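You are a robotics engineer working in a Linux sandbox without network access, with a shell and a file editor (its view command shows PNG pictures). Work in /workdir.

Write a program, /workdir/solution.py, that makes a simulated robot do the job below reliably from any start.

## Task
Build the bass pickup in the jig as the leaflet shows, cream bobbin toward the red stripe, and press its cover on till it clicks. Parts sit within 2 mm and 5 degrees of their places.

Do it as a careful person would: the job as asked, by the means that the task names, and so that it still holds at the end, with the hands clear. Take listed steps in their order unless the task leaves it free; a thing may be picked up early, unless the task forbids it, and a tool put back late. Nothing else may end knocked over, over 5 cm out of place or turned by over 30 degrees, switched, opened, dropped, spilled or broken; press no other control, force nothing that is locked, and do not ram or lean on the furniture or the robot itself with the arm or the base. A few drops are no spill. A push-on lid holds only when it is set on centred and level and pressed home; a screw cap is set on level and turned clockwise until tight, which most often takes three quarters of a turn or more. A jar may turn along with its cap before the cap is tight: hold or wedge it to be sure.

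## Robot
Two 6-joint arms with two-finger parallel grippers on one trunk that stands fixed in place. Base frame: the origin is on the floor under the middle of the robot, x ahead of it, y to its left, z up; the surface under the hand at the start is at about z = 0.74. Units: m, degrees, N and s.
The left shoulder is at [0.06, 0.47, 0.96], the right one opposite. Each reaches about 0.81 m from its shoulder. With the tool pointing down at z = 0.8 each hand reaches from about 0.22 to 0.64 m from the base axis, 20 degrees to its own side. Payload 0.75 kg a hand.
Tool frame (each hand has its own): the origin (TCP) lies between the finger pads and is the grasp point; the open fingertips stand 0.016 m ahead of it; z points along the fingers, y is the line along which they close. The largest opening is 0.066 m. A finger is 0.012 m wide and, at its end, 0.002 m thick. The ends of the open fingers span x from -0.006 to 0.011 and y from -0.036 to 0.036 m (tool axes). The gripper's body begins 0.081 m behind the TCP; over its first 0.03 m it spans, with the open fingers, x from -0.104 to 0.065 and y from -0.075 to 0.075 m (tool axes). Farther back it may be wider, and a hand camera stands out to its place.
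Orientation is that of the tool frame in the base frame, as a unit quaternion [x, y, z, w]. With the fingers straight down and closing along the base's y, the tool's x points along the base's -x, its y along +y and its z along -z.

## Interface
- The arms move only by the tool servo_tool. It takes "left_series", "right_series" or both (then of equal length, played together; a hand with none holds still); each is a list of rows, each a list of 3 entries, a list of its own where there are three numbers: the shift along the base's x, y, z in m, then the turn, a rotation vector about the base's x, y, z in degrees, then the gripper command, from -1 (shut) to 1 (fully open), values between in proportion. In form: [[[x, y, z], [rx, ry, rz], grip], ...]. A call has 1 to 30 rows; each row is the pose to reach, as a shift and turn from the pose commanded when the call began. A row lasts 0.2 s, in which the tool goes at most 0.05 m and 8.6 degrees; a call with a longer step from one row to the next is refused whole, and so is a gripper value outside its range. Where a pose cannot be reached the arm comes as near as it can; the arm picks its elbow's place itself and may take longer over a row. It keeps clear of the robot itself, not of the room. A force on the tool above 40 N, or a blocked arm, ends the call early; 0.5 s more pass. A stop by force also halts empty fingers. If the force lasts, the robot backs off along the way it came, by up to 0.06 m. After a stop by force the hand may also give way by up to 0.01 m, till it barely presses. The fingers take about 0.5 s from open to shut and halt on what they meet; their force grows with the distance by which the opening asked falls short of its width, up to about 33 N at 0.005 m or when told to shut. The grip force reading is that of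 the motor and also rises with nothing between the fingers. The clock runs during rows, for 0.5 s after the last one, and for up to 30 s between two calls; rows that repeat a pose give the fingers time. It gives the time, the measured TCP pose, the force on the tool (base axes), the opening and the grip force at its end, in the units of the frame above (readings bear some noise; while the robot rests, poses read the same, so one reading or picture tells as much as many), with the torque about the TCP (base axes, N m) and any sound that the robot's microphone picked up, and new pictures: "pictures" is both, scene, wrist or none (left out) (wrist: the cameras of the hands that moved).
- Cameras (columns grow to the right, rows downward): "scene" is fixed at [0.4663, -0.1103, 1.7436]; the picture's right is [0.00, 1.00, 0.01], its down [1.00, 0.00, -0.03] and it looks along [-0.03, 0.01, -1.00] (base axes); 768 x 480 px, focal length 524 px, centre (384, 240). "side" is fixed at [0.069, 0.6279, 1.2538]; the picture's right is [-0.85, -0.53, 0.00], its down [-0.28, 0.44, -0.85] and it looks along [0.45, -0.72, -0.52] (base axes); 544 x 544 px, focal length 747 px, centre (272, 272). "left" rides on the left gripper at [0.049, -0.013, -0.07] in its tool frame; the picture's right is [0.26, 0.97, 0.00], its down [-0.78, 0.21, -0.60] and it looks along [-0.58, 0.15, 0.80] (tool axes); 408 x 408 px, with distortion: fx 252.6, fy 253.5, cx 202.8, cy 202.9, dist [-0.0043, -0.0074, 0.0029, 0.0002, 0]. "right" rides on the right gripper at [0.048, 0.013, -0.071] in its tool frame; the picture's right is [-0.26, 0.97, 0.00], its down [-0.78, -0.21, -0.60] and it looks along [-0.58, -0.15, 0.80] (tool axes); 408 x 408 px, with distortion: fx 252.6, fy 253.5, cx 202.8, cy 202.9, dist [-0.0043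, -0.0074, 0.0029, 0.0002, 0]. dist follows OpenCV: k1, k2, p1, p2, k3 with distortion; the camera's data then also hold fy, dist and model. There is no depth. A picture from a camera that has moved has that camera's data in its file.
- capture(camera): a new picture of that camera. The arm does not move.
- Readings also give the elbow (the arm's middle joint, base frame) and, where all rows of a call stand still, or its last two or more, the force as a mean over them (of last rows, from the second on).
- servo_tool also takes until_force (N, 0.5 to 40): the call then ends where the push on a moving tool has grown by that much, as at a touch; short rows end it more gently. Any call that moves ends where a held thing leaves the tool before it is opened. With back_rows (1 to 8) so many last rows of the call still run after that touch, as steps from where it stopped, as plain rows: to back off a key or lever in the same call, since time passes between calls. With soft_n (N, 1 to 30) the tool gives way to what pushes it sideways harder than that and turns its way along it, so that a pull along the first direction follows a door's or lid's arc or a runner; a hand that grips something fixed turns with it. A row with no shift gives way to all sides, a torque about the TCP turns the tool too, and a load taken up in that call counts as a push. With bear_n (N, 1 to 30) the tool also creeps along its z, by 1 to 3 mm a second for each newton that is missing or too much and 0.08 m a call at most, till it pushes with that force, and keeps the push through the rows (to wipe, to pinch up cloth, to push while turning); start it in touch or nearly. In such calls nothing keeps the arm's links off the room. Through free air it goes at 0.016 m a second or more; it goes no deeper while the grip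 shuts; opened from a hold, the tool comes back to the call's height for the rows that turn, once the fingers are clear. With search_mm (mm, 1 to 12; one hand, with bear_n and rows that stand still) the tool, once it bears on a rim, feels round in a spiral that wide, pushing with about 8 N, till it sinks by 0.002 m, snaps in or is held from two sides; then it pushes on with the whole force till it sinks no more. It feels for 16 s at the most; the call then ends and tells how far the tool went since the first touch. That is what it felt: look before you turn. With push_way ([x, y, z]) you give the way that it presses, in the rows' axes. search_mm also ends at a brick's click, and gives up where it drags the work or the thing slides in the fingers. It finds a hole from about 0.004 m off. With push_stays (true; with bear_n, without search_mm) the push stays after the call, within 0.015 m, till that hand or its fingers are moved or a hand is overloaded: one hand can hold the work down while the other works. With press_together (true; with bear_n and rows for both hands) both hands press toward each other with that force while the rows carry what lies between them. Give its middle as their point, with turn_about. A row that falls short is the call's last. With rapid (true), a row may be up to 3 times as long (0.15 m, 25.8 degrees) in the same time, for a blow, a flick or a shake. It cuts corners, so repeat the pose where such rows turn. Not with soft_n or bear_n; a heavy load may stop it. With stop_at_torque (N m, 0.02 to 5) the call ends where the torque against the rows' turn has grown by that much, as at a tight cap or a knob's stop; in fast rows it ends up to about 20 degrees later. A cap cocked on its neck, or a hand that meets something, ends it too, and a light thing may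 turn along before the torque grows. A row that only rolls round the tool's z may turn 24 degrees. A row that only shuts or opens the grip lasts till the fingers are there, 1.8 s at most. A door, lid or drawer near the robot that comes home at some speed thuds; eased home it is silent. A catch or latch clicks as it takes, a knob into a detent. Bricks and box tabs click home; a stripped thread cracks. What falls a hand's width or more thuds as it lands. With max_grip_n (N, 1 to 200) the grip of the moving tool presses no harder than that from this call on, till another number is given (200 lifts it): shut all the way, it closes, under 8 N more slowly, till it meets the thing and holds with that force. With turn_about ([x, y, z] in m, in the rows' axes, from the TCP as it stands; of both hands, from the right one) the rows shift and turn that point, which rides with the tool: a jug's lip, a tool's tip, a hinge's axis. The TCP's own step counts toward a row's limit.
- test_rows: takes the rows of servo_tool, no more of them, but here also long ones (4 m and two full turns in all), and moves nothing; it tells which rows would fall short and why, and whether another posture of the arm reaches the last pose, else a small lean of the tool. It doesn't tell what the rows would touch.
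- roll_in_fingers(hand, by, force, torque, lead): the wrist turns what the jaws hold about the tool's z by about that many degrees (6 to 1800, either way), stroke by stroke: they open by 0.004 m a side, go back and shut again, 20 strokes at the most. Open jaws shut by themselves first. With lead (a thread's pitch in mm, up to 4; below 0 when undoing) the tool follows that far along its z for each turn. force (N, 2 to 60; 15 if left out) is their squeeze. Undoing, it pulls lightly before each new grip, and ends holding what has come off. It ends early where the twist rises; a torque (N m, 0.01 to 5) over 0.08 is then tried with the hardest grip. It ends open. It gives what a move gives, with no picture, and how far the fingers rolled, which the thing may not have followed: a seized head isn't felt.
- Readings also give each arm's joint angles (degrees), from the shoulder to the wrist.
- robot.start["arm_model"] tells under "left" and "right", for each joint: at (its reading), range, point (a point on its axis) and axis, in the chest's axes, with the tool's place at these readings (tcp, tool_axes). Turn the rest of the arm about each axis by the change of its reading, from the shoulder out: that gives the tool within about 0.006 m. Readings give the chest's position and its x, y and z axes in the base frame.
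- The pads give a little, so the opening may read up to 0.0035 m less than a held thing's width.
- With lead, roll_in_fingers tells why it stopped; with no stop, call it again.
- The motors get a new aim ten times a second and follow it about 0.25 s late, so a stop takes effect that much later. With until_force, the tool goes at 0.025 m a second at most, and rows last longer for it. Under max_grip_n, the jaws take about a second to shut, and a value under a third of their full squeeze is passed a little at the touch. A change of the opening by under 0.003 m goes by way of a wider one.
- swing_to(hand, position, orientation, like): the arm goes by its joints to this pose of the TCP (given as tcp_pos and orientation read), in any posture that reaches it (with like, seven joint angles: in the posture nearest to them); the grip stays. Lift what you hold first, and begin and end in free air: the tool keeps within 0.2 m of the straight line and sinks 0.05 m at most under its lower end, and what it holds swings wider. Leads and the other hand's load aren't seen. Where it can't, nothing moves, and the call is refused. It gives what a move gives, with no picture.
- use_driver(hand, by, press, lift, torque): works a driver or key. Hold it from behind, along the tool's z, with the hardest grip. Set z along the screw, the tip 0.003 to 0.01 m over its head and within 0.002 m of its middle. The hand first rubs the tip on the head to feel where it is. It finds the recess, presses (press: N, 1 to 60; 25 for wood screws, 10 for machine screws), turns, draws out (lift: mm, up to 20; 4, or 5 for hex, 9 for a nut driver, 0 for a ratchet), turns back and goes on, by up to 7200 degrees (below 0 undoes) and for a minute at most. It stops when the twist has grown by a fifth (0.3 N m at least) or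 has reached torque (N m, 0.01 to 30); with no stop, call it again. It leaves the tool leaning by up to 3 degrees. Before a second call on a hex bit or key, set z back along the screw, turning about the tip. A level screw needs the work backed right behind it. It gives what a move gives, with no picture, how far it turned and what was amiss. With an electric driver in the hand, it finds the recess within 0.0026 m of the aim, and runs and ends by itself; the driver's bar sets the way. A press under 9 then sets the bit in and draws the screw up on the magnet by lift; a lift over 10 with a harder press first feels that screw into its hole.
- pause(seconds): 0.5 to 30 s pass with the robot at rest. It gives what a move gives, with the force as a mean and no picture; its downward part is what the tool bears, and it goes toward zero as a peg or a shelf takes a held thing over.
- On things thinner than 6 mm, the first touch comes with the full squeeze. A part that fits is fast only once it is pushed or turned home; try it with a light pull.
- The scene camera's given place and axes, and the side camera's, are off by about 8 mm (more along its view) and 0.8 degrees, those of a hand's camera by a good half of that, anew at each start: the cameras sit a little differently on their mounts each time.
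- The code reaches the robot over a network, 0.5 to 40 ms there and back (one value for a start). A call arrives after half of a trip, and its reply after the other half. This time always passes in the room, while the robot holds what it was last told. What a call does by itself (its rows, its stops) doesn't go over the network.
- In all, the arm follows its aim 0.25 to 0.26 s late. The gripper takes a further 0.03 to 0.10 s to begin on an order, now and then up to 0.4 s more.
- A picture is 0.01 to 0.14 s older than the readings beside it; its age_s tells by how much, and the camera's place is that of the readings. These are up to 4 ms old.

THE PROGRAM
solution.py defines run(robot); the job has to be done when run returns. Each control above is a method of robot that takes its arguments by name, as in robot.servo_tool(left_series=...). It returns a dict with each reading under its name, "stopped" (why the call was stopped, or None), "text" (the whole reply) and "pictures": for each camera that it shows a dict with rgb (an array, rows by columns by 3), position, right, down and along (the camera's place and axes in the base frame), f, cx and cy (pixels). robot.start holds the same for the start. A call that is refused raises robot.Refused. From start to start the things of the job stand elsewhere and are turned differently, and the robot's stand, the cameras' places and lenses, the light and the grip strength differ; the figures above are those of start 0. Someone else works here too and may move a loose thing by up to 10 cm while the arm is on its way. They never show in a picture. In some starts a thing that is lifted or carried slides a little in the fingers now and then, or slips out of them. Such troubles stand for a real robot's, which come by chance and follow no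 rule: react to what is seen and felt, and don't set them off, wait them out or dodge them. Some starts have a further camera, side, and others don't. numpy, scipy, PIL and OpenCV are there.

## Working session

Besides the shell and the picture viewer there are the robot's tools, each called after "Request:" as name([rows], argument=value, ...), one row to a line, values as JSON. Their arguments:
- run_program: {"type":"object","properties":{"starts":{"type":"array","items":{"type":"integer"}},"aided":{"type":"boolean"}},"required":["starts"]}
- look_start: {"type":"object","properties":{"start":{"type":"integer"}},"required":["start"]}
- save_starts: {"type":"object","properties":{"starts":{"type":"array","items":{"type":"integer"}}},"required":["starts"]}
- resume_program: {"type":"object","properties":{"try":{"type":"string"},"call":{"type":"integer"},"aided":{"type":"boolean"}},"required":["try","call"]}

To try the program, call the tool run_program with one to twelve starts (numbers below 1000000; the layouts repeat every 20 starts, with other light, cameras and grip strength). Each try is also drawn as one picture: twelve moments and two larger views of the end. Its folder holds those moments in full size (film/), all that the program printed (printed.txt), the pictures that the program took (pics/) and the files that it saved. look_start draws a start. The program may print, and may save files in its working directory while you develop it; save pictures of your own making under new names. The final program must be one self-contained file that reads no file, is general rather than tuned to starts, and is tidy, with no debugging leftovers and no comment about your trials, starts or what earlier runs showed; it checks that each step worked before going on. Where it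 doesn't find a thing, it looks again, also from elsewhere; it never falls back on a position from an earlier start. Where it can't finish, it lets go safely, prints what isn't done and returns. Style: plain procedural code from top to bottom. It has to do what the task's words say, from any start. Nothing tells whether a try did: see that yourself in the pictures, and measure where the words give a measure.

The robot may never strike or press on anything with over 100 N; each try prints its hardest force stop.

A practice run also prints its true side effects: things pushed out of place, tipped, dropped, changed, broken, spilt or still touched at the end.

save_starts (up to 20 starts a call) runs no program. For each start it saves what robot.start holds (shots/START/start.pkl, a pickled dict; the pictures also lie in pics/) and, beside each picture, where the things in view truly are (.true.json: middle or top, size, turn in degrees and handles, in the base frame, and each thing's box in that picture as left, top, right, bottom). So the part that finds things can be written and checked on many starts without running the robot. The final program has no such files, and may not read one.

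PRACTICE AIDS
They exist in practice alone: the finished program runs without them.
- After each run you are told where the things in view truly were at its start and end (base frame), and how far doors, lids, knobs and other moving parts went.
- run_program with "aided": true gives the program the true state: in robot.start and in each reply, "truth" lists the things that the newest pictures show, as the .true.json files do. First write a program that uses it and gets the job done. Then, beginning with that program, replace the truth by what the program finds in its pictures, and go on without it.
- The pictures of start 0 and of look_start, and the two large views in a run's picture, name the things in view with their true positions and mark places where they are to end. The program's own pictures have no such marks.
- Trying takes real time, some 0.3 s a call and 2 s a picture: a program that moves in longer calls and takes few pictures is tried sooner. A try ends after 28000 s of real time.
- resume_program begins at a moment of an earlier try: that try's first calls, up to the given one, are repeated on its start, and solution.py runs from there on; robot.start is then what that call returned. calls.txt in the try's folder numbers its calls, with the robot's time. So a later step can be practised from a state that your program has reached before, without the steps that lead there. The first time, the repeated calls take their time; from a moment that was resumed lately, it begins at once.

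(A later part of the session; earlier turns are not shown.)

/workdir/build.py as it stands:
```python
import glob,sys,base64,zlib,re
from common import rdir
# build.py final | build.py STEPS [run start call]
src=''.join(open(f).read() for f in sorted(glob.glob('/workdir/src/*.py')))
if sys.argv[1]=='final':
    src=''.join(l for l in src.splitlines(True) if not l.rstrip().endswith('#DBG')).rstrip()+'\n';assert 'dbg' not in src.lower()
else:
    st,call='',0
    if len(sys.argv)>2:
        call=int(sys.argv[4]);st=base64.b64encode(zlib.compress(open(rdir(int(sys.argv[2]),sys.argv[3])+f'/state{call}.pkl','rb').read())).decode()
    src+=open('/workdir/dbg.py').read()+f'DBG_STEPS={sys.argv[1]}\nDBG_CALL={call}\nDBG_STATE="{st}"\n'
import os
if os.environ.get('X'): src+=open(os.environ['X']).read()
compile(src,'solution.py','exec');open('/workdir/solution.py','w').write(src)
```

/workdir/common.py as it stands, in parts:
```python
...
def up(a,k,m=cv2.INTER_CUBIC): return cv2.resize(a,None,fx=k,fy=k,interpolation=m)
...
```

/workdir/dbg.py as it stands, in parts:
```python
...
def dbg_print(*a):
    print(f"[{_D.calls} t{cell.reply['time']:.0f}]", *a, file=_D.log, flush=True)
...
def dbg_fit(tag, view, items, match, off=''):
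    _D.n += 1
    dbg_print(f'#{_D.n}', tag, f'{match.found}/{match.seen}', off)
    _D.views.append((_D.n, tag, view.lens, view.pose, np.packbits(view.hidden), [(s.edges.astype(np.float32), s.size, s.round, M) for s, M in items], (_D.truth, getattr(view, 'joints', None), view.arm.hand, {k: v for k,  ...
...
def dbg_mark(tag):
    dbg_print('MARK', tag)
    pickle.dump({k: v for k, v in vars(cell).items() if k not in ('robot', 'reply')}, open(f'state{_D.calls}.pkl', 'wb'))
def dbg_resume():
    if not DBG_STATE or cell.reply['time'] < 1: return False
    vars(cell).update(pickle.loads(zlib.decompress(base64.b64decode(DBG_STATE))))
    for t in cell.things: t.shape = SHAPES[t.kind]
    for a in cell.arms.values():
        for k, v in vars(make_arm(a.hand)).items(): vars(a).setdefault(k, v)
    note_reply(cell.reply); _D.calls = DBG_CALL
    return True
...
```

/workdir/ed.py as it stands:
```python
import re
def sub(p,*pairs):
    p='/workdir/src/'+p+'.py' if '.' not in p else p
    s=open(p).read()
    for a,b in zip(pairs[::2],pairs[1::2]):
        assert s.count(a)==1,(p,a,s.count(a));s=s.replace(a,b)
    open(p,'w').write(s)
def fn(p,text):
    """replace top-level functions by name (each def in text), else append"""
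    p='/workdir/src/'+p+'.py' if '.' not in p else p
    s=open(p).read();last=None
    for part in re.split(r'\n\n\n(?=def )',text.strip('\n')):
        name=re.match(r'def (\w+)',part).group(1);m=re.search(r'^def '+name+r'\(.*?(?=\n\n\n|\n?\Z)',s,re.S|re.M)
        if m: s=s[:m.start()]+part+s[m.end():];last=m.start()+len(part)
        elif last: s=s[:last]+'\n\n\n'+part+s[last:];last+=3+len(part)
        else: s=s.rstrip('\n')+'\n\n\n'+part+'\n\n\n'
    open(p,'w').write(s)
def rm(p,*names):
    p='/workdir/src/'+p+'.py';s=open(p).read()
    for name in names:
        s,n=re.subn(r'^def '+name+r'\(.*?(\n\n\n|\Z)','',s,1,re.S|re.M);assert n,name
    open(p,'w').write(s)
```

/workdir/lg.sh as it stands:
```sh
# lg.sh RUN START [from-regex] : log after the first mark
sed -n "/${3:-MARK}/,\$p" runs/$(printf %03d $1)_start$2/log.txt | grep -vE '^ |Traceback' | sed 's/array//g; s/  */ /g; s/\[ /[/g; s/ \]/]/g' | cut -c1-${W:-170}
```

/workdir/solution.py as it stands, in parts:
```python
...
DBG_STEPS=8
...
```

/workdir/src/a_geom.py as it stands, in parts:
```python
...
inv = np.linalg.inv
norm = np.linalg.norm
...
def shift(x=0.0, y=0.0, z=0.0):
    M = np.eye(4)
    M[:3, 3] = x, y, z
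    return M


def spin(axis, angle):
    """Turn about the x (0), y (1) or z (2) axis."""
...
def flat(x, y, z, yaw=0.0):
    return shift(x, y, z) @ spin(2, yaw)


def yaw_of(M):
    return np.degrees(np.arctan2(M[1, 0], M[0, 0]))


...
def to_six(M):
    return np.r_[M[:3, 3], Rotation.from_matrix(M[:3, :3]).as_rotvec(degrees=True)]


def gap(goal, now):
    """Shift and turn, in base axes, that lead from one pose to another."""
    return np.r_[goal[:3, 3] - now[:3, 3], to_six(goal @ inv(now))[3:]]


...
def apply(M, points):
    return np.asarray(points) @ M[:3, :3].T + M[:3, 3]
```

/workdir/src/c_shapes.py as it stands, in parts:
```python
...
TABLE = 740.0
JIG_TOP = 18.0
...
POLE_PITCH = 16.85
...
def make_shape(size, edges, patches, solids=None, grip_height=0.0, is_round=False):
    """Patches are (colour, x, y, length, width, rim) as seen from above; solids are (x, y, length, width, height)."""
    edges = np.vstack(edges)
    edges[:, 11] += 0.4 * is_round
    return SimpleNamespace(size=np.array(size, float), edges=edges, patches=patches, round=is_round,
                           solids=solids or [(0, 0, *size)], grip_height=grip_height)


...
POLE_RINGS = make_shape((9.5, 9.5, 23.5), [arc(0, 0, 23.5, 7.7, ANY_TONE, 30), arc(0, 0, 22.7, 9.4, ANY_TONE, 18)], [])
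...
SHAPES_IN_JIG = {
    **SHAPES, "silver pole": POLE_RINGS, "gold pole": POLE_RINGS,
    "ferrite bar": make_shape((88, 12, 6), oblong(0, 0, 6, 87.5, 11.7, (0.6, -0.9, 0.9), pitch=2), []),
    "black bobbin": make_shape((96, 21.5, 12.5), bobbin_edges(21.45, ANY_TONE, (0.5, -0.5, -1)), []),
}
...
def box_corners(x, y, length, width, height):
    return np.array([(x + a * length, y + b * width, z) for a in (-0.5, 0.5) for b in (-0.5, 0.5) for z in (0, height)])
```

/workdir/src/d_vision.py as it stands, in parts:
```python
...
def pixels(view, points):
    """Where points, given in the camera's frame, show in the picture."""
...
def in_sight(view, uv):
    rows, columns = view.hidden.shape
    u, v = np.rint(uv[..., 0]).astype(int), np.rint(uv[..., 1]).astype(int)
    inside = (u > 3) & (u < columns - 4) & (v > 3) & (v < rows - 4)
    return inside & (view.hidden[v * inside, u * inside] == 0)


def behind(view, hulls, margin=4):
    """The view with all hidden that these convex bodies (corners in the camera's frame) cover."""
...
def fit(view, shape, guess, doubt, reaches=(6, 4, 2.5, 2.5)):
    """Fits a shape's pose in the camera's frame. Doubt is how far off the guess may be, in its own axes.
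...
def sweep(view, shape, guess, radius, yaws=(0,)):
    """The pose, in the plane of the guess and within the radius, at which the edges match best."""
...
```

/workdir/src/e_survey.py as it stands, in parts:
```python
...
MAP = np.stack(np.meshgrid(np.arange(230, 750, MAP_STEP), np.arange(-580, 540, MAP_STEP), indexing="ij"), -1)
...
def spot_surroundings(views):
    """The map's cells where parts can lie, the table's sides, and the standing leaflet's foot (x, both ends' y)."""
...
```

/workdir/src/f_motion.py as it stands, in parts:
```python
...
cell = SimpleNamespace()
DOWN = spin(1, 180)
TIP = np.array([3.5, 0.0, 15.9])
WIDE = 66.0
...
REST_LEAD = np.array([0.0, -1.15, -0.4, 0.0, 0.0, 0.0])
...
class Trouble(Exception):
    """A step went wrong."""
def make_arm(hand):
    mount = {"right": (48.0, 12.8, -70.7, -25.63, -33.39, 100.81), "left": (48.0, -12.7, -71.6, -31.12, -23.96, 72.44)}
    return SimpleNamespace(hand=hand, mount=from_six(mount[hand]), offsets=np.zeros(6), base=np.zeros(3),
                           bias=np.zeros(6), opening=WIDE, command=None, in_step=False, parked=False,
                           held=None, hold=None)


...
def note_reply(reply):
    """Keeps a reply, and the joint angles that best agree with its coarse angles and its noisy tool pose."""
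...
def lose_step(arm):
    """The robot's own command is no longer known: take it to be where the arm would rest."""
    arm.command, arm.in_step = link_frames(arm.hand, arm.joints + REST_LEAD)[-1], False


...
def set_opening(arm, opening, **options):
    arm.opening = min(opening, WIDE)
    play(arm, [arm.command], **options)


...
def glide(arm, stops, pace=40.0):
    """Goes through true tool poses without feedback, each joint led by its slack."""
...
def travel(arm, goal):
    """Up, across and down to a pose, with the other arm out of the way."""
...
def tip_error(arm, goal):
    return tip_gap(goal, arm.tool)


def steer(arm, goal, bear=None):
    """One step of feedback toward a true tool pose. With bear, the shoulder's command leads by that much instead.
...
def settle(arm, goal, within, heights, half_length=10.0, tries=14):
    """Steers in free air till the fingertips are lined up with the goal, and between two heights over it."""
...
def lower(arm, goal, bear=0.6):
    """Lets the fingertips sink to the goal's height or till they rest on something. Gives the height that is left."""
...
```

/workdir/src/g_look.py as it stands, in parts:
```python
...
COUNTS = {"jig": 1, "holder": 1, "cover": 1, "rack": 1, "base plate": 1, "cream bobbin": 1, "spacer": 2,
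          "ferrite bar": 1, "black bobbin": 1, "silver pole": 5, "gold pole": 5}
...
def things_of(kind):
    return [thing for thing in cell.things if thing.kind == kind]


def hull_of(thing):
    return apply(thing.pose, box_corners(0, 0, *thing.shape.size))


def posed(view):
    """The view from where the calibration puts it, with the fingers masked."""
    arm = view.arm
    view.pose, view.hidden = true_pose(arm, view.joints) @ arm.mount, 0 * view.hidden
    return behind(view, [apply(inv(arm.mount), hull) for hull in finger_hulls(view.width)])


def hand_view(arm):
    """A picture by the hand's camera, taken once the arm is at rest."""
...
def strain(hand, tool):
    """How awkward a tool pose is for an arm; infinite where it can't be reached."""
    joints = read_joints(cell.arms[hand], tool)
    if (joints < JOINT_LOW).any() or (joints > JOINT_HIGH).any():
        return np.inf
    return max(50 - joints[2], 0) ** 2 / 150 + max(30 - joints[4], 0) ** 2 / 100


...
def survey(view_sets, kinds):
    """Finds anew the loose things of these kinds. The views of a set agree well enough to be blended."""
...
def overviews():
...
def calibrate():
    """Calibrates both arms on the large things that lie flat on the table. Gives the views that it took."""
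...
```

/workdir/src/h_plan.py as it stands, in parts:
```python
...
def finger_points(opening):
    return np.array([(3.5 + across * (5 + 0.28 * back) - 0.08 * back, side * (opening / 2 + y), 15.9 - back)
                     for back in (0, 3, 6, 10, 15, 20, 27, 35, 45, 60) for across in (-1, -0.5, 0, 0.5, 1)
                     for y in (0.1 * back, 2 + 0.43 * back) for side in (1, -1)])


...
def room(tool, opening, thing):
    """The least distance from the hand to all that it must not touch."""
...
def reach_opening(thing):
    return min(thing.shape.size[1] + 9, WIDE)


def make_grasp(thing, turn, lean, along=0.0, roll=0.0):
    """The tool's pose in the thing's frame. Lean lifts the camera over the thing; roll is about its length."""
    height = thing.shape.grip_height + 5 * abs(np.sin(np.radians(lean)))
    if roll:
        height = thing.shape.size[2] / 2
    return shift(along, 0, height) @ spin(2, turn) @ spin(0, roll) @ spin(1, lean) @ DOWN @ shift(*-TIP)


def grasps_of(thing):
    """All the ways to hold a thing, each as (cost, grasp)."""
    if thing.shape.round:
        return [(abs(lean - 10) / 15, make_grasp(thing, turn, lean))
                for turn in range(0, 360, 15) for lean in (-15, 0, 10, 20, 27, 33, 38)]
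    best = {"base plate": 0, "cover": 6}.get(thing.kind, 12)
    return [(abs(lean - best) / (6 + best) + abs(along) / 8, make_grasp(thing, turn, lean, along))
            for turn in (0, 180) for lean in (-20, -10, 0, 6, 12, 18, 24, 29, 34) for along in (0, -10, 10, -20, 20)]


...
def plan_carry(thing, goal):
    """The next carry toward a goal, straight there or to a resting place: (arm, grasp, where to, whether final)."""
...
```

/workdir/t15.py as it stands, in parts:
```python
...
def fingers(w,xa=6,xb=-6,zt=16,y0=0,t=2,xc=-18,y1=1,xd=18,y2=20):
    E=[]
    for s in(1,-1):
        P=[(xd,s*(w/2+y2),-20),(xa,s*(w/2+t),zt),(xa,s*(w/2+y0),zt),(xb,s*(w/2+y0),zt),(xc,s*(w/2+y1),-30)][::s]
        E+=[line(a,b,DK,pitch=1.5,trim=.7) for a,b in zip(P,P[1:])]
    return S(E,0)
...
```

```bash
cd /workdir && cat > e.py <<'E'
from ed import *
sub('c_shapes','87.5, 11.7, (0.6, -0.9, 0.9)','87.5, 11.3, (0.8, -1.3, 1)')
rm('g_look','joined')
sub('h_plan','best = {"base plate": 0, "cover": 6}.get(thing.kind, 12)','best = {"base plate": 0, "spacer": 3, "ferrite bar": 3, "cover": 7}.get(thing.kind, 12)',
 '(-20, -10, 0, 6, 12, 18, 24, 29, 34)','(-20, -10, 0, 3, 7, 12, 18, 24, 29, 34)')
E
python e.py; cat > src/i_handle.py <<'E'
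# ---------------------------------------------------------------- measuring from close by

RESTING = (3, 3, 0.3, 0.15, 0.15, 3)


def levelled(pose, height):
    return flat(*pose[:2, 3], height, yaw_of(pose))


def merit(match):
    return 2 * match.found - match.seen


def fit_rings(view, guess, radius):
    """Fits the face and the chamfer of a pole's top, either of which may show."""
    ticks = np.arange(-radius, radius + 0.1, 0.6)
    matches = [fit(view, POLE_RINGS, guess @ shift(x, y), (1, 1, 0.1, 0.01, 0.01, 0.01), (2, 1.5, 1.5))
               for x in ticks for y in ticks]
    return max(matches, key=lambda match: np.trace(inv(match.spread[:2, :2])))


def locate(view, thing):
    """Measures a loose thing near where it's thought to be."""
    shape = SHAPES_IN_JIG[thing.kind] if thing.pose[2, 3] > TABLE + JIG_TOP + 1 and not thing.shape.round else thing.shape
    guess = sweep(view, shape, inv(view.pose) @ thing.pose, 10, (0,) if shape.round else np.linspace(-6, 6, 5))
    if shape.round:
        match = fit(view, shape, guess, (4, 4, 0.1, 0.01, 0.01, 0.01), (6, 6))
        match.pose, match.share = fit_rings(view, match.pose, 0.6).pose, match.share + 0.15
    else:
        match = fit(view, shape, guess, RESTING)
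        tilted = fit(view, shape, guess, (4, 4, 4, 8 if shape.size[1] > 20 else 0.2, 8, 4), (10, 8, 5, 3, 2.5))
        match = tilted if tilted.share > match.share + 0.15 else match
    dbg_fit("locate " + thing.kind, view, [(shape, match.pose)], match, to_six(inv(thing.pose) @ view.pose @ match.pose))  #DBG
    if match.share < 0.5:
        raise Trouble(f"the {thing.kind} isn't where it was")
    thing.pose = view.pose @ match.pose


def showing_part(view, thing, covers, frame):
    """The edges of a thing that the other things don't cover, in some frame."""
    rest = behind(view, [apply(inv(view.pose), hull_of(other)) for other in covers], 1)
    edges, M = SHAPES_IN_JIG[thing.kind].edges, inv(frame) @ thing.pose
    edges = edges[in_sight(rest, pixels(view, apply(inv(view.pose) @ thing.pose, edges[:, :3])))]
    return np.c_[apply(M, edges[:, :3]), edges[:, 3:6] @ M[:3, :3].T, edges[:, 6:]]


def track(view, *covers):
    """Sets the jig, and then each part in it, to where this view shows them."""
    stack = things_of("jig") + cell.built
    layers = [(thing, stack[i + 1:] + list(covers)) for i, thing in enumerate(stack) if not thing.shape.round]
    jig = stack[0].pose
    whole = make_shape((0, 0, 0), [showing_part(view, thing, above, jig) for thing, above in layers], [])
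    guess = inv(view.pose) @ levelled(jig, TABLE)
    match = max((fit(view, whole, start, RESTING, (4, 3, 2, 2)) for start in (guess, sweep(view, whole, guess, 3))), key=merit)
    dbg_fit("track", view, [(whole, match.pose)], match, to_six(inv(guess) @ match.pose))  #DBG
    if match.found < 15 or match.share < 0.4:
        return
    for thing in stack:
        thing.pose = view.pose @ match.pose @ inv(jig) @ thing.pose
    for thing, above in layers[1:]:
        own = make_shape((0, 0, 0), [showing_part(view, thing, above, thing.pose)], [])
        if len(own.edges) > 30:
            match = fit(view, own, inv(view.pose) @ thing.pose, (0.15, 0.15, 0.01, 0.01, 0.01, 0.15), (2.5, 2))
            dbg_print("   own", thing.kind, match.found, match.seen, to_six(inv(thing.pose) @ view.pose @ match.pose)[[0, 1, 5]])  #DBG
            thing.pose = view.pose @ match.pose


def measure_hold(view):
    """Measures how the held thing sits in the fingers. It slides and pivots in their plane more than across it.

    A strip's pivoting doesn't show, but with the camera right over its end that doesn't mislead.
    """
    arm, thing = view.arm, view.arm.held
    guess, shape = inv(arm.mount) @ arm.hold, SHAPES_IN_JIG[thing.kind]
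    if thing.shape.round:
        match = fit_rings(view, guess, 1.2)
    else:
        doubt = (2, 0.5, 0.7, 1, 3, 1) if shape.size[1] > 20 else (2, 0.5, 0.1, 0.1, 0.05, 1)
        starts = [guess @ shift(x) for x in (0, 4, -4, 8, -8)] + [guess @ spin(1, k * doubt[4]) for k in (2.5, -2.5)]
        match = max((fit(view, shape, start, doubt, (8, 5, 3, 2.5, 2)) for start in starts), key=merit)
    dbg_fit("hold " + thing.kind, view, [(shape, match.pose)], match, to_six(inv(guess) @ match.pose))  #DBG
    arm.hold = arm.mount @ match.pose
    thing.pose = arm.tool @ arm.hold


def overlook(arm, point, leans):
    """A view with the open fingertips at a point, by the first of these leans that the hand can take."""
    arm.opening = WIDE
    tools = [flat(*point, yaw_of(arm.tool @ spin(2, 90)) - 90) @ spin(1, lean) @ DOWN @ shift(*-TIP) for lean in leans]
    tools = [tool for tool in tools if strain(arm.hand, tool) < np.inf and room(tool, WIDE, None) > 5]
    glide(arm, tools[:1] or [arm.tool], 15)
    return hand_view(arm)


def inspect(arm, thing, base, place):
    """Measures a part that should be in its place on a base. Gives how far off it is, sideways and upward, at its ends."""
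    height = thing.shape.size[2] + 25
    leans = (0, 8, 15, 38) if thing.shape.round else (24, 30, 17, 36, 10, 0)
    view = overlook(arm, apply(base.pose @ place, (0, 0, height)), leans)
    thing.pose = base.pose @ place
    track(view, thing)
    guess, shape = inv(view.pose) @ base.pose @ place, SHAPES_IN_JIG[thing.kind]
    if thing.shape.round:
        match = fit_rings(view, guess, 1.8)
    else:
        doubt = (2, 2, 2, 1.5 if shape.size[1] > 20 else 0.1, 1.5, 2)
        match = max((fit(view, shape, start, doubt) for start in (
            guess, sweep(view, shape, guess @ shift(z=3), 6, np.linspace(-6, 6, 7)))), key=merit)
    dbg_fit("seated " + thing.kind, view, [(shape, match.pose)], match, to_six(inv(guess) @ match.pose))  #DBG
    if match.share < 0.4:
        raise Trouble(f"the {thing.kind} doesn't show in its place")
    thing.pose = view.pose @ match.pose
    corners = box_corners(0, 0, *shape.size)
    off = apply(inv(guess) @ match.pose, corners) - corners
    return norm(off[:, :2], axis=1).max(), off[:, 2].mean()


# ---------------------------------------------------------------- picking and placing

SQUEEZE = 25.0
DITHER = ((0, 0), (0, 0), (0.3, 0.2), (-0.3, -0.2), (-0.3, 0.3), (0.3, -0.3), (0.7, 0), (-0.7, 0))


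def check_grip(arm):
    if abs(arm.width + 1 - arm.held.shape.size[1]) > 2.3:
        raise Trouble(f"the {arm.held.kind} isn't between the fingers")


def pick(arm, thing, grasp):
    arm.opening = WIDE
    travel(arm, shift(z=40) @ thing.pose @ grasp)
    locate(hand_view(arm), thing)
    goal, top = thing.pose @ grasp, thing.shape.size[2] - thing.shape.grip_height
    arm.opening = reach_opening(thing)
    glide(arm, [shift(z=top + 7) @ goal], 10)
    settle(arm, shift(z=top) @ goal, 1.5, (-1, 8))
    glide(arm, [shift(z=4) @ goal], 4)
    if thing.kind == "base plate":
        lower(arm, shift(z=-0.5) @ goal, 0.2)
    else:
        settle(arm, goal, 0.5 if thing.shape.round else 0.8, (-1.3, 1.0) if thing.shape.grip_height > 1 else (0, 2.3))
    set_opening(arm, 0, max_grip_n=SQUEEZE)
    arm.held, arm.hold, thing.state = thing, inv(arm.tool) @ thing.pose, "held"
    dbg_print("gripped", arm.width, cell.reply[arm.hand + "_grasp_force"], to_six(grasp @ arm.hold))  #DBG
    arm.hold[1, 3] = 0
    check_grip(arm)
    glide(arm, [shift(z=15) @ arm.tool], 5)


def let_go(arm):
    thing = arm.held
    thing.pose, thing.state, arm.held = arm.tool @ arm.hold, "loose", None
    steer(arm, arm.tool, REST_LEAD[1])
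    set_opening(arm, reach_opening(thing))
    glide(arm, [shift(z=25) @ arm.tool], 5)


def set_down(arm, place):
    goal = place @ inv(arm.hold)
    travel(arm, shift(z=25) @ goal)
    check_grip(arm)
    glide(arm, [shift(z=6) @ goal], 6)
    lower(arm, shift(z=-2) @ goal, 0.1)
    let_go(arm)


def aim(arm, base, place):
    """Looks at the held thing and the jig together. Gives the tool pose that puts it into its place on a base."""
    view = hand_view(arm)
    check_grip(arm)
    measure_hold(view)
    track(view, arm.held)
    return base.pose @ place @ inv(arm.hold)


def insert(arm, base, place, rim, floor):
    """Lowers the held thing into its place, again and again till it goes in. Tells whether it did.

    It meets the rim of its place that far up. The fingers can go down to the floor, a height over the base.
    """
    travel(arm, shift(z=rim + 22) @ base.pose @ place @ inv(arm.hold))
    goal = aim(arm, base, place)
    glide(arm, [shift(z=rim + 8) @ goal], 6)
    settle(arm, shift(z=rim) @ goal, 1.0, (1.5, 5))
    for x, y in DITHER:
        goal = aim(arm, base, shift(x, y) @ place)
        spare = max(floor - apply(inv(base.pose) @ goal, finger_points(arm.width))[:, 2].min(), 0.5)
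        settle(arm, shift(z=rim) @ goal, 0.25, (0.6, 3.5), arm.held.shape.size[0] / 2, 20)
        left = lower(arm, shift(z=spare) @ goal, 0.45)
        dbg_print("peck", round(rim, 1), round(spare, 1), round(left, 1), tip_error(arm, goal))  #DBG
        if left < 1.2:
            return True
        rim = spare + left
    return False


def press(thing, opening, bear):
    """Bears down on a part in the jig with both fingertips, this far apart. Gives the arm that did."""
    ways = [(strain(hand, thing.pose @ grasp) + abs(lean) / 3, arm, grasp) for hand, arm in cell.arms.items()
            for turn in (0, 180) for lean in (0, 5, -5, 10, -10, 20, 30)
            for grasp in [shift(z=thing.shape.size[2] - thing.shape.grip_height) @ make_grasp(thing, turn, lean)]
            if room(thing.pose @ grasp, opening, thing) > 2]
    cost, arm, grasp = min(ways, key=lambda way: way[0], default=(np.inf, None, None))
    if cost == np.inf:
        raise Trouble(f"no hand can press on the {thing.kind}")
    goal, arm.opening = thing.pose @ grasp, opening
    travel(arm, shift(z=12) @ goal)
    settle(arm, goal, 0.6, (1.5, 6))
    dbg_print("pressed", lower(arm, shift(z=-20) @ goal, bear) - 20)
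    steer(arm, arm.tool, REST_LEAD[1])
    glide(arm, [shift(z=25) @ arm.tool], 5)
    return arm


E
cat > src/j_main.py <<'E'
# ---------------------------------------------------------------- the job

# Each step: the part, what it goes on, its place there, the height of that place's rim, how low the fingers may go.
# The jig's red stripe lies toward +y.
STEPS = [
    ("base plate", "jig", shift(z=JIG_TOP), 4, JIG_TOP),
    ("ferrite bar", "base plate", shift(z=1.8), 6, 1.8),
    ("spacer", "base plate", shift(0, -18.3, 1.8), 6, 1.8),
    ("spacer", "base plate", shift(0, 18.3, 1.8), 6, 1.8),
    ("black bobbin", "base plate", shift(0, -11.2, 7.8), 7.7, 7.8),
    ("cream bobbin", "base plate", shift(0, 11.2, 7.8), 7.7, 20.3),
    *[("silver pole", "black bobbin", shift(POLE_PITCH * i, 0, -6), 18.5, 17.5) for i in range(-2, 3)],
    *[("gold pole", "cream bobbin", shift(POLE_PITCH * i, 0, -6), 18.5, 17.5) for i in range(-2, 3)],
    ("cover", "base plate", shift(z=1.8), 18.5, 16),
]


def look_around(views):
    survey([[posed(view) for view in views]], COUNTS)


def recover():
    """Frees the hands and finds all loose things anew."""
    for arm in cell.arms.values():
        if arm.held:
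            arm.held.state, arm.held = "loose", None
    look_around(overviews())


def fetch(kind, base, place):
    """Picks up a loose thing so that it can go into its place, passing it by the table if need be: (arm, its place)."""
    loose = [thing for thing in things_of(kind) if thing.state == "loose"]
    if not loose:
        raise Trouble(f"no loose {kind} is in sight")
    thing = min(loose, key=lambda thing: norm(gap(thing.pose, base.pose)[:2]))
    for _ in range(3):
        dbg_mark(kind)  #DBG
        arm, grasp, end, final = plan_carry(thing, base.pose @ place)
        pick(arm, thing, grasp)
        if final:
            return arm, inv(base.pose) @ end
        set_down(arm, end)
    raise Trouble(f"the {kind} can't be brought to the jig")


def try_step(kind, base_kind, place, rim, floor):
    """Puts one part in and looks at it. Tells whether it sits right."""
    base = things_of(base_kind)[0]
    arm, end = fetch(kind, base, place)
    thing = arm.held
    went_in = insert(arm, base, end, rim, floor)
    let_go(arm)
    aside, above = inspect(arm, thing, base, place)
    if kind == "cover":
        aside, above = inspect(press(thing, 42, 3.0), thing, base, place)
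    elif "bobbin" in kind and aside < 1.5 and above > 1:
        aside, above = inspect(press(thing, 14, 0.8), thing, base, place)
    dbg_print("result", went_in, aside, above)  #DBG
    if aside > 1.6 or above > 1.5:
        return False
    off = inv(base.pose @ place) @ thing.pose
    thing.pose, thing.state = base.pose @ place @ levelled(off, 0), "built"
    cell.built.append(thing)
    return True


def run(robot):
    vars(cell).update(robot=robot, arms={hand: make_arm(hand) for hand in ("left", "right")}, things=[], built=[],
                      ground=MAP[..., 0] < 640, sides=(-450, 300), leaflet=(585, -1000, 1000))
    note_reply(robot.start)
    for arm in cell.arms.values():
        lose_step(arm)
    if not dbg_resume():  #DBG
        views = calibrate()
        cell.ground, cell.sides, cell.leaflet = spot_surroundings(views)
        look_around(views)
    for step in STEPS[len(cell.built):DBG_STEPS]:
        for _ in range(3):
            try:
                if try_step(*step):
                    break
            except Trouble as trouble:
                dbg_print("TROUBLE", trouble)
                recover()
        else:
            return


E
cat > sm.sh <<'E'
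# sm.sh RUN [regex]: short summary of all starts
for d in runs/$(printf %03d $1)_start*; do echo "== $d"; grep -E "${2:-TROUBLE|Error|TEXT}" $d/log.txt | sed 's/array//g; s/  */ /g; s/\[ /[/g; s/ \]/]/g' | cut -c1-${W:-170}; done
E
chmod +x sm.sh; python build.py 17
```

```text
(no output)
```

Request:
run_program(starts=[1,3,11,13], aided=true)

```text
start 1: the program ran to its end; ended at 1022 s after 879 calls; force stops 0; side effects: none; picture: runs/024_start1/film.png
truly, at the start (base frame, m): pickup base plate middle [0.343, -0.271, 0.762], turned -75.0 degrees; ferrite bar middle [0.403, -0.256, 0.757], turned -75.0 degrees; spacer strip middle [0.437, -0.247, 0.757], turned -75.0 degrees; spacer strip middle [0.467, -0.239, 0.757], turned -75.0 degrees; cream bobbin middle [0.433, 0.313, 0.746], turned 32.0 degrees; gold pole piece middle [0.288, 0.022, 0.752], turned 17.0 degrees; gold pole piece middle [0.552, 0.017, 0.752], turned -53.0 degrees; gold pole piece middle [0.289, -0.041, 0.752], turned 151.0 degrees; gold pole piece middle [0.347, -0.058, 0.752], turned 89.0 degrees; gold pole piece middle [0.396, -0.085, 0.752], turned -179.0 degrees; black bobbin middle [0.486, 0.148, 0.746], turned -68.0 degrees; silver pole piece middle [0.377, -0.001, 0.752], turned -157.0 degrees; silver pole piece middle [0.538, 0.202, 0.752], turned 103.0 degrees; silver pole piece middle [0.464, 0.225, 0.752], turned 180.0 degrees; silver pole piece middle [0.401, 0.028, 0.752], turned -89.0 degrees; silver pole piece middle [0.375, -0.035, 0.752], turned -56.0 degrees
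truly, at the end (base frame, m): pickup base plate middle [0.477, -0.039, 0.766], turned -90.0 degrees; ferrite bar middle [0.477, -0.04, 0.763], turned 90.0 degrees; spacer strip middle [0.459, -0.04, 0.763], turned 90.0 degrees; spacer strip middle [0.496, -0.039, 0.763], turned 90.0 degrees; cream bobbin middle [0.466, -0.04, 0.773], turned 90.0 degrees; gold pole piece middle [0.466, -0.006, 0.772], turned -13.0 degrees; gold pole piece middle [0.466, -0.057, 0.772], turned -69.0 degrees; gold pole piece middle [0.466, -0.023, 0.772], turned 120.0 degrees; gold pole piece middle [0.466, -0.039, 0.772], turned -2.0 degrees; gold pole piece middle [0.466, -0.074, 0.772], turned -74.0 degrees; black bobbin middle [0.488, -0.04, 0.773], turned -90.0 degrees; silver pole piece middle [0.488, -0.039, 0.772], turned 158.0 degrees; silver pole piece middle [0.488, -0.023, 0.772], turned 147.0 degrees; silver pole piece middle [0.488, -0.005, 0.772], turned -106.0 degrees; silver pole piece middle [0.488, -0.073, 0.772], turned -149.0 degrees; silver pole piece middle [0.488, -0.056, 0.772], turned -71.0 degrees

start 3: the program ran to its end; ended at 426 s after 243 calls; force stops 0; side effects: none; picture: runs/024_start3/film.png
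truly, at the start (base frame, m): pickup base plate middle [0.395, -0.305, 0.762], turned -81.0 degrees; ferrite bar middle [0.456, -0.295, 0.757], turned -81.0 degrees; spacer strip middle [0.491, -0.29, 0.757], turned -81.0 degrees; spacer strip middle [0.522, -0.285, 0.757], turned -81.0 degrees; cream bobbin middle [0.471, 0.057, 0.746], turned -16.0 degrees; gold pole piece middle [0.568, 0.022, 0.752], turned -80.0 degrees; gold pole piece middle [0.29, -0.12, 0.752], turned -165.0 degrees; gold pole piece middle [0.446, 0.183, 0.752], turned 165.0 degrees; gold pole piece middle [0.305, -0.04, 0.752], turned -30.0 degrees; gold pole piece middle [0.439, 0.105, 0.752], turned -60.0 degrees; black bobbin middle [0.549, 0.211, 0.746], turned 44.0 degrees; silver pole piece middle [0.564, 0.116, 0.752], turned -106.0 degrees; silver pole piece middle [0.296, 0.152, 0.752], turned -92.0 degrees; silver pole piece middle [0.45, 0.21, 0.752], turned 36.0 degrees; silver pole piece middle [0.282, 0.049, 0.752], turned -101.0 degrees; silver pole piece middle [0.369, -0.041, 0.752], turned 35.0 degrees
truly, at the end (base frame, m): pickup base plate middle [0.461, -0.211, 0.767], turned -110.0 degrees; ferrite bar middle [0.463, -0.296, 0.757], turned -81.0 degrees; spacer strip middle [0.497, -0.291, 0.757], turned -82.0 degrees; spacer strip middle [0.528, -0.286, 0.757], turned -81.0 degrees; cream bobbin middle [0.471, 0.057, 0.746], turned -16.0 degrees; gold pole piece middle [0.568, 0.022, 0.752], turned -80.0 degrees; gold pole piece middle [0.29, -0.12, 0.752], turned -165.0 degrees; gold pole piece middle [0.446, 0.183, 0.752], turned 165.0 degrees; gold pole piece middle [0.305, -0.04, 0.752], turned -30.0 degrees; gold pole piece middle [0.439, 0.105, 0.752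], turned -60.0 degrees; black bobbin middle [0.549, 0.211, 0.746], turned 44.0 degrees; silver pole piece middle [0.564, 0.116, 0.752], turned -106.0 degrees; silver pole piece middle [0.296, 0.152, 0.752], turned -92.0 degrees; silver pole piece middle [0.45, 0.21, 0.752], turned 36.0 degrees; silver pole piece middle [0.282, 0.049, 0.752], turned -101.0 degrees; silver pole piece middle [0.369, -0.041, 0.752], turned 35.0 degrees

start 11: the program ran to its end; ended at 939 s after 825 calls; force stops 0; side effects: none; picture: runs/024_start11/film.png
truly, at the start (base frame, m): pickup base plate middle [0.362, -0.019, 0.748], turned 96.0 degrees; ferrite bar middle [0.384, -0.278, 0.757], turned -111.0 degrees; spacer strip middle [0.416, -0.291, 0.757], turned -111.0 degrees; spacer strip middle [0.445, -0.302, 0.757], turned -111.0 degrees; cream bobbin middle [0.469, 0.122, 0.746], turned -80.0 degrees; gold pole piece middle [0.572, 0.252, 0.752], turned -122.0 degrees; gold pole piece middle [0.532, -0.032, 0.752], turned -26.0 degrees; gold pole piece middle [0.551, 0.099, 0.752], turned 78.0 degrees; gold pole piece middle [0.525, 0.192, 0.752], turned -17.0 degrees; gold pole piece middle [0.396, 0.057, 0.752], turned -171.0 degrees; black bobbin middle [0.312, 0.022, 0.746], turned 92.0 degrees; silver pole piece middle [0.298, -0.126, 0.752], turned -48.0 degrees; silver pole piece middle [0.427, 0.145, 0.752], turned -58.0 degrees; silver pole piece middle [0.444, 0.216, 0.752], turned -35.0 degrees; silver pole piece middle [0.42, 0.284, 0.752], turned 63.0 degrees; silver pole piece middle [0.296, 0.202, 0.752], turned 107.0 degrees
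truly, at the end (base frame, m): pickup base plate middle [0.477, -0.04, 0.766], turned 90.0 degrees; ferrite bar middle [0.477, -0.04, 0.763], turned 90.0 degrees; spacer strip middle [0.495, -0.039, 0.763], turned 90.0 degrees; spacer strip middle [0.458, -0.04, 0.763], turned 90.0 degrees; cream bobbin middle [0.466, -0.039, 0.773], turned -90.0 degrees; gold pole piece middle [0.572, 0.252, 0.752], turned -122.0 degrees; gold pole piece middle [0.532, -0.032, 0.752], turned -26.0 degrees; gold pole piece middle [0.551, 0.099, 0.752], turned 78.0 degrees; gold pole piece middle [0.525, 0.192, 0.752], turned -17.0 degrees; gold pole piece middle [0.396, 0.057, 0.752], turned -171.0 degrees; black bobbin middle [0.487, -0.039, 0.773], turned 90.0 degrees; silver pole piece middle [0.487, -0.056, 0.772], turned 129.0 degrees; silver pole piece middle [0.487, -0.074, 0.772], turned 42.0 degrees; silver pole piece middle [0.488, -0.039, 0.772], turned 87.0 degrees; silver pole piece middle [0.42, 0.284, 0.752], turned 63.0 degrees; silver pole piece middle [0.296, 0.202, 0.752], turned 107.0 degrees

start 13: the program ran to its end; ended at 1046 s after 872 calls; force stops 0; side effects: none; picture: runs/024_start13/film.png
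truly, at the start (base frame, m): pickup base plate middle [0.355, -0.074, 0.748], turned 25.0 degrees; ferrite bar middle [0.386, -0.33, 0.757], turned -97.0 degrees; spacer strip middle [0.421, -0.334, 0.757], turned -97.0 degrees; spacer strip middle [0.452, -0.338, 0.757], turned -97.0 degrees; cream bobbin middle [0.48, 0.213, 0.746], turned -90.0 degrees; gold pole piece middle [0.309, 0.047, 0.752], turned -87.0 degrees; gold pole piece middle [0.471, 0.027, 0.752], turned 21.0 degrees; gold pole piece middle [0.438, 0.065, 0.752], turned 141.0 degrees; gold pole piece middle [0.534, 0.194, 0.752], turned -136.0 degrees; gold pole piece middle [0.475, 0.059, 0.752], turned 153.0 degrees; black bobbin middle [0.523, 0.064, 0.746], turned -80.0 degrees; silver pole piece middle [0.567, -0.13, 0.752], turned -4.0 degrees; silver pole piece middle [0.39, -0.007, 0.752], turned -50.0 degrees; silver pole piece middle [0.478, 0.117, 0.752], turned 3.0 degrees; silver pole piece middle [0.292, 0.195, 0.752], turned -148.0 degrees; silver pole piece middle [0.287, 0.084, 0.752], turned -60.0 degrees
truly, at the end (base frame, m): pickup base plate middle [0.477, -0.09, 0.766], turned 90.0 degrees; ferrite bar middle [0.476, -0.09, 0.763], turned 90.0 degrees; spacer strip middle [0.458, -0.09, 0.763], turned 90.0 degrees; spacer strip middle [0.495, -0.09, 0.763], turned 90.0 degrees; cream bobbin middle [0.465, -0.09, 0.773], turned -90.0 degrees; gold pole piece middle [0.309, 0.047, 0.752], turned -87.0 degrees; gold pole piece middle [0.471, 0.027, 0.752], turned 21.0 degrees; gold pole piece middle [0.438, 0.065, 0.752], turned 141.0 degrees; gold pole piece middle [0.534, 0.194, 0.752], turned -136.0 degrees; gold pole piece middle [0.475, 0.059, 0.752], turned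 153.0 degrees; black bobbin middle [0.487, -0.091, 0.773], turned 90.0 degrees; silver pole piece middle [0.487, -0.124, 0.772], turned 64.0 degrees; silver pole piece middle [0.487, -0.107, 0.772], turned 41.0 degrees; silver pole piece middle [0.487, -0.091, 0.772], turned 62.0 degrees; silver pole piece middle [0.292, 0.195, 0.752], turned -148.0 degrees; silver pole piece middle [0.487, -0.074, 0.772], turned -61.0 degrees
```

```bash
cd /workdir; ./sm.sh 24 'TROUBLE|Error|TEXT'; for s in 1 11 13; do echo == $s;  W=100 ./lg.sh 24 $s | grep -E 'peck|seated|pressed'; done
```

```text
== runs/024_start1
[845 t993] TEXT None ['heard: snap']
== runs/024_start11
[693 t755] TROUBLE the left arm stopped: out of reach
[739 t822] TROUBLE the left arm stopped: out of reach
[785 t889] TROUBLE the left arm stopped: out of reach
== runs/024_start13
[740 t868] TROUBLE the left arm stopped: out of reach
[786 t933] TROUBLE the left arm stopped: out of reach
[832 t997] TROUBLE the left arm stopped: out of reach
== runs/024_start3
[103 t209] TEXT stopped in row 8 (right hand): the held thing left the tool; the commanded pose is now the measured one ['stopped in row 8 (right hand): the held thing le
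[103 t209] TROUBLE the right arm stopped: stopped in row 8 (right hand): the held thing left the tool; the commanded pose is now the measured one
[158 t291] TEXT stopped in row 7 (right hand): the held thing left the tool; the commanded pose is now the measured one ['stopped in row 7 (right hand): the held thing le
[158 t291] TROUBLE the right arm stopped: stopped in row 7 (right hand): the held thing left the tool; the commanded pose is now the measured one
[203 t370] TROUBLE the base plate isn't where it was
== 1
[119 t216] peck 4 0.9 -0.9 [0.72 0.66 0.05 0.29 -0.16 -0.14]
[125 t222] #93 seated base plate 114/136 [-0.32 0.21 -0.01 -0.23 -0.02 -0.]
[160 t261] peck 6 0.5 -0.4 [-0.06 0.08 -0.14 0.02 -0.33 -0.06]
[166 t266] #100 seated ferrite bar 94/96 [-0.45 0.36 0.03 0. -0.1 0.13]
[204 t308] peck 6 0.5 -0.2 [-0.33 -0.3 -0.26 -0.06 -0.25 0.02]
[210 t313] #107 seated spacer 96/96 [0.16 0.31 0.41 0. 0.11 -0.11]
[239 t347] peck 6 0.5 -1.4 [0.35 -0.01 0.94 -0.14 -0.38 -0.02]
[245 t353] #114 seated spacer 96/96 [-0.31 0.11 0.37 0. 0.11 0.03]
[280 t387] peck 7.7 0.5 0.3 [-0.48 1.05 -0.79 0.35 -0.08 -0.16]
[286 t393] #121 seated black bobbin 149/164 [-0.63 -0.41 0.7 -0.86 0.11 0.11]
[307 t414] peck 7.7 3.7 -0.2 [0.53 -1.11 -3.51 0.08 -0.58 -0.17]
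[313 t420] #128 seated cream bobbin 157/164 [-0.11 0.05 1.19 -0.03 0.21 0.11]
[331 t439] pressed -2.078211337450057
[336 t444] #130 seated cream bobbin 157/164 [0.32 -0.51 0.1 -0.13 0.29 0.09]
[368 t484] peck 18.5 11.2 -1.5 [1.58 1.48 -9.7 0.68 -0.42 0.04]
[374 t490] #137 seated silver pole 26/48 [-0.21 -0.31 -0. 0. 0. 0.]
[428 t534] peck 18.5 9.5 -2.4 [0.77 0.82 -7.08 0.43 -0.31 0.03]
[434 t540] #144 seated silver pole 26/48 [-0.38 0.2 -0.01 0. 0. 0.]
[466 t595] peck 18.5 10.9 -2.0 [0.79 0.63 -8.94 0.35 -0.46 -0.03]
[472 t601] #151 seated silver pole 36/48 [-0.11 -0.07 0. 0. -0. 0.]
[499 t636] peck 18.5 10.5 -1.9 [0.01 -0.88 -8.59 -0.27 -0.28 -0.]
[505 t641] #158 seated silver pole 30/48 [0.51 -0.55 0. -0. -0. 0.]
[552 t683] peck 18.5 9.9 -2.1 [0.87 -0.72 -7.74 -0.3 -0.18 -0.05]
[558 t689] #165 seated silver pole 33/48 [0.46 0.05 0. -0. 0. 0.]
[589 t733] peck 18.5 11.3 -1.9 [0.83 1.21 -9.33 0.43 -0.49 0.09]
[595 t738] #172 seated gold pole 32/48 [-0.69 -0.16 0.01 0. -0. 0.]
[654 t794] peck 18.5 9.7 -2.3 [0.88 -0.54 -7.4 -0.46 -0.09 0.03]
[660 t800] #179 seated gold pole 37/48 [0.27 -0.07 -0.01 -0. 0. -0.]
[701 t846] peck 18.5 10.5 -0.4 [-0.24 -0.12 -10.14 -0.05 -0.17 0.02]
[707 t852] #186 seated gold pole 26/48 [-0.16 0.17 0. -0. -0. 0.]
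[735 t877] peck 18.5 11.6 -3.8 [0.23 0.78 -7.74 0.21 -0.18 -0.01]
[741 t883] #193 seated gold pole 32/48 [-0.24 0.06 0. 0. 0. 0.]
[791 t925] peck 18.5 10.3 -5.3 [0.84 0.79 -4.98 0.25 -0.05 0.09]
[797 t931] #200 seated gold pole 32/48 [-0.19 -0.19 0.01 -0. -0. 0.]
[845 t993] peck 18.5 4.9 -4.7 [0.49 1.4 -0.26 0.38 -0.55 -0.11]
[851 t999] #207 seated cover 176/184 [-0.52 0.43 0.36 0.4 -0.07 0.01]
[874 t1017] pressed -1.1825377766012934
[879 t1022] #209 seated cover 180/184 [0.24 -0.42 -0.13 0.46 0.1 0.06]
== 11
[119 t197] peck 4 0.5 -0.6 [0.44 0.57 0.05 0.21 -0.31 -0.]
[125 t202] #89 seated base plate 123/136 [0.37 -0.3 0.26 -0.64 -0.15 0.08]
[160 t240] peck 6 0.5 0.1 [-0.35 0.5 -0.59 -0.1 -0.29 -0.01]
[166 t245] #96 seated ferrite bar 95/96 [-0.48 0.11 0.99 -0. -0.26 0.05]
[204 t285] peck 6 0.5 3.5 [-0.37 -0.07 -4.02 0.32 -0.01 -0.15]
[225 t301] peck 4.0 0.5 3.5 [-0.59 -0.34 -4. -0.4 -0.16 -0.16]
[250 t320] peck 4.0 0.5 6.2 [-1.16 -1.05 -6.69 -0.46 0.06 0.1]
[277 t340] peck 6.7 0.5 2.8 [-0.23 -1.18 -3.26 0.1 0.33 -0.11]
[287 t348] peck 3.3 0.5 3.2 [-0.57 -0.14 -3.66 0.13 0.26 0.12]
[305 t361] peck 3.7 0.5 2.9 [-0.45 -0.03 -3.39 -0.25 -0.47 0.06]
[332 t381] peck 3.4 0.5 2.8 [-0.62 0.27 -3.3 -0.27 -0.13 -0.17]
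[358 t401] peck 3.3 0.5 -0.2 [0.31 -1.05 -0.31 0.16 0.15 0.15]
[364 t407] #117 seated spacer 96/96 [0.38 0.31 0.59 0. 0.19 0.02]
[407 t450] peck 6 0.7 -0.2 [-0.3 -0.1 -0.45 -0.23 -0.48 0.1]
[413 t456] #124 seated spacer 96/96 [-0.46 0.12 0.53 0. 0.2 0.06]
[457 t493] peck 7.7 0.5 0.6 [-0.22 -0.78 -1.08 -0.13 0.2 0.11]
[463 t500] #131 seated black bobbin 128/164 [0.61 -0.02 1.31 -0.61 0.1 -0.06]
[479 t513] pressed -1.7601169015454161
[484 t518] #133 seated black bobbin 129/164 [0.73 0.19 1.37 -0.64 0.14 -0.01]
[530 t562] peck 7.7 2.9 0.0 [-0.64 0.52 -2.96 0.46 -0.08 -0.06]
[536 t567] #140 seated cream bobbin 156/164 [-0.45 -0.38 1.3 -0.32 -0.28 0.11]
[553 t586] pressed -1.7327106790467042
[558 t590] #142 seated cream bobbin 157/164 [0.55 -0.73 0.76 0.06 -0.3 0.01]
[595 t635] peck 18.5 10.1 -1.9 [0.58 -0.39 -8.22 -0.33 -0.05 -0.06]
[601 t640] #149 seated silver pole 30/48 [-0.01 -0.42 0. -0. -0. -0.]
[632 t682] peck 18.5 10.8 -0.4 [-0.14 0.59 -10.42 0.25 -0.09 0.02]
[638 t688] #156 seated silver pole 36/48 [0.52 -0.46 -0.01 -0. -0. 0.]
[681 t733] peck 18.5 11.9 -3.3 [0.64 -0.81 -8.6 -0.12 -0.62 0.16]
[687 t739] #163 seated silver pole 30/48 [0.32 -0.35 0. -0. 0. -0.]
== 13
[134 t244] peck 4 0.9 -0.9 [0.95 0.61 0.04 0.17 -0.15 -0.01]
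[140 t250] #84 seated base plate 114/136 [-0.31 0.08 0.24 -0.59 -0.4 -0.02]
[193 t299] peck 6 0.5 -0.2 [0.17 0.16 -0.33 0.12 -0.41 0.02]
[199 t305] #91 seated ferrite bar 94/96 [-0.46 0.56 0.61 -0. 0.1 -0.05]
[232 t340] peck 6 0.5 2.3 [-0.45 -0.22 -2.82 -0.36 -0.07 -0.]
[248 t351] peck 2.8 0.5 2.6 [-0.21 -0.34 -3.1 -0.17 -0.11 -0.04]
[275 t370] peck 3.1 0.5 2.8 [-0.59 -0.05 -3.31 -0.17 -0.17 -0.13]
[300 t387] peck 3.3 0.5 2.7 [-0.38 -0.43 -3.2 0.12 0.42 0.05]
[318 t400] peck 3.2 0.5 4.8 [-0.64 -0.78 -5.35 -0.11 0.25 -0.04]
[345 t419] peck 5.3 0.5 4.5 [-0.98 -0.75 -4.97 0.01 0.03 0.02]
[367 t435] peck 5.0 0.5 1.1 [0.12 -0.15 -1.55 -0.11 -0.2 0.11]
[373 t440] #110 seated spacer 96/96 [0.43 0.43 0.41 0. 0.03 -0.13]
[412 t479] peck 6 0.5 -0.2 [0.88 0.12 -0.3 0.22 -0.34 -0.18]
[418 t485] #117 seated spacer 96/96 [0.23 0.1 0.76 0. 0.04 0.3]
[486 t581] peck 7.7 0.5 0.5 [-0.94 -0.46 -0.97 0.18 -0.09 -0.11]
[492 t586] #125 seated black bobbin 118/164 [-0.03 -0.05 1. -0.84 0.14 -0.25]
[506 t598] pressed -1.6665335488978599
[511 t602] #127 seated black bobbin 118/164 [0.71 -0.21 0.73 -0.9 0.22 -0.12]
[548 t638] peck 7.7 3.7 -0.2 [0.99 -0.97 -3.43 -0.21 -0.14 -0.03]
[554 t643] #134 seated cream bobbin 149/164 [0.75 0.34 1.14 0.42 -0.16 -0.06]
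[567 t658] pressed -1.2672575958720245
[572 t663] #136 seated cream bobbin 162/164 [0.39 -0.01 0.5 -0.39 -0.2 -0.11]
[601 t697] peck 18.5 10.6 -2.8 [1.35 0.95 -7.8 0.45 -0.52 -0.15]
[607 t703] #143 seated silver pole 36/48 [-0.3 0.82 -0. 0. -0. 0.]
[643 t753] peck 18.5 11.3 -0.3 [1.37 0.98 -11.01 0.52 -0.33 -0.01]
[649 t759] #150 seated silver pole 37/48 [-0.29 0.29 -0. 0. -0. 0.]
[695 t810] peck 18.5 11.5 -0.2 [0.4 -0.33 -11.36 -0.03 -0.11 0.24]
[701 t816] #157 seated silver pole 28/48 [0.15 0.13 -0. -0. 0. -0.]
[728 t850] peck 18.5 11.2 -3.3 [1.01 0.4 -7.81 0.51 -0.04 -0.16]
[734 t856] #164 seated silver pole 35/48 [0.23 -0.08 -0. 0. -0. 0.]
```

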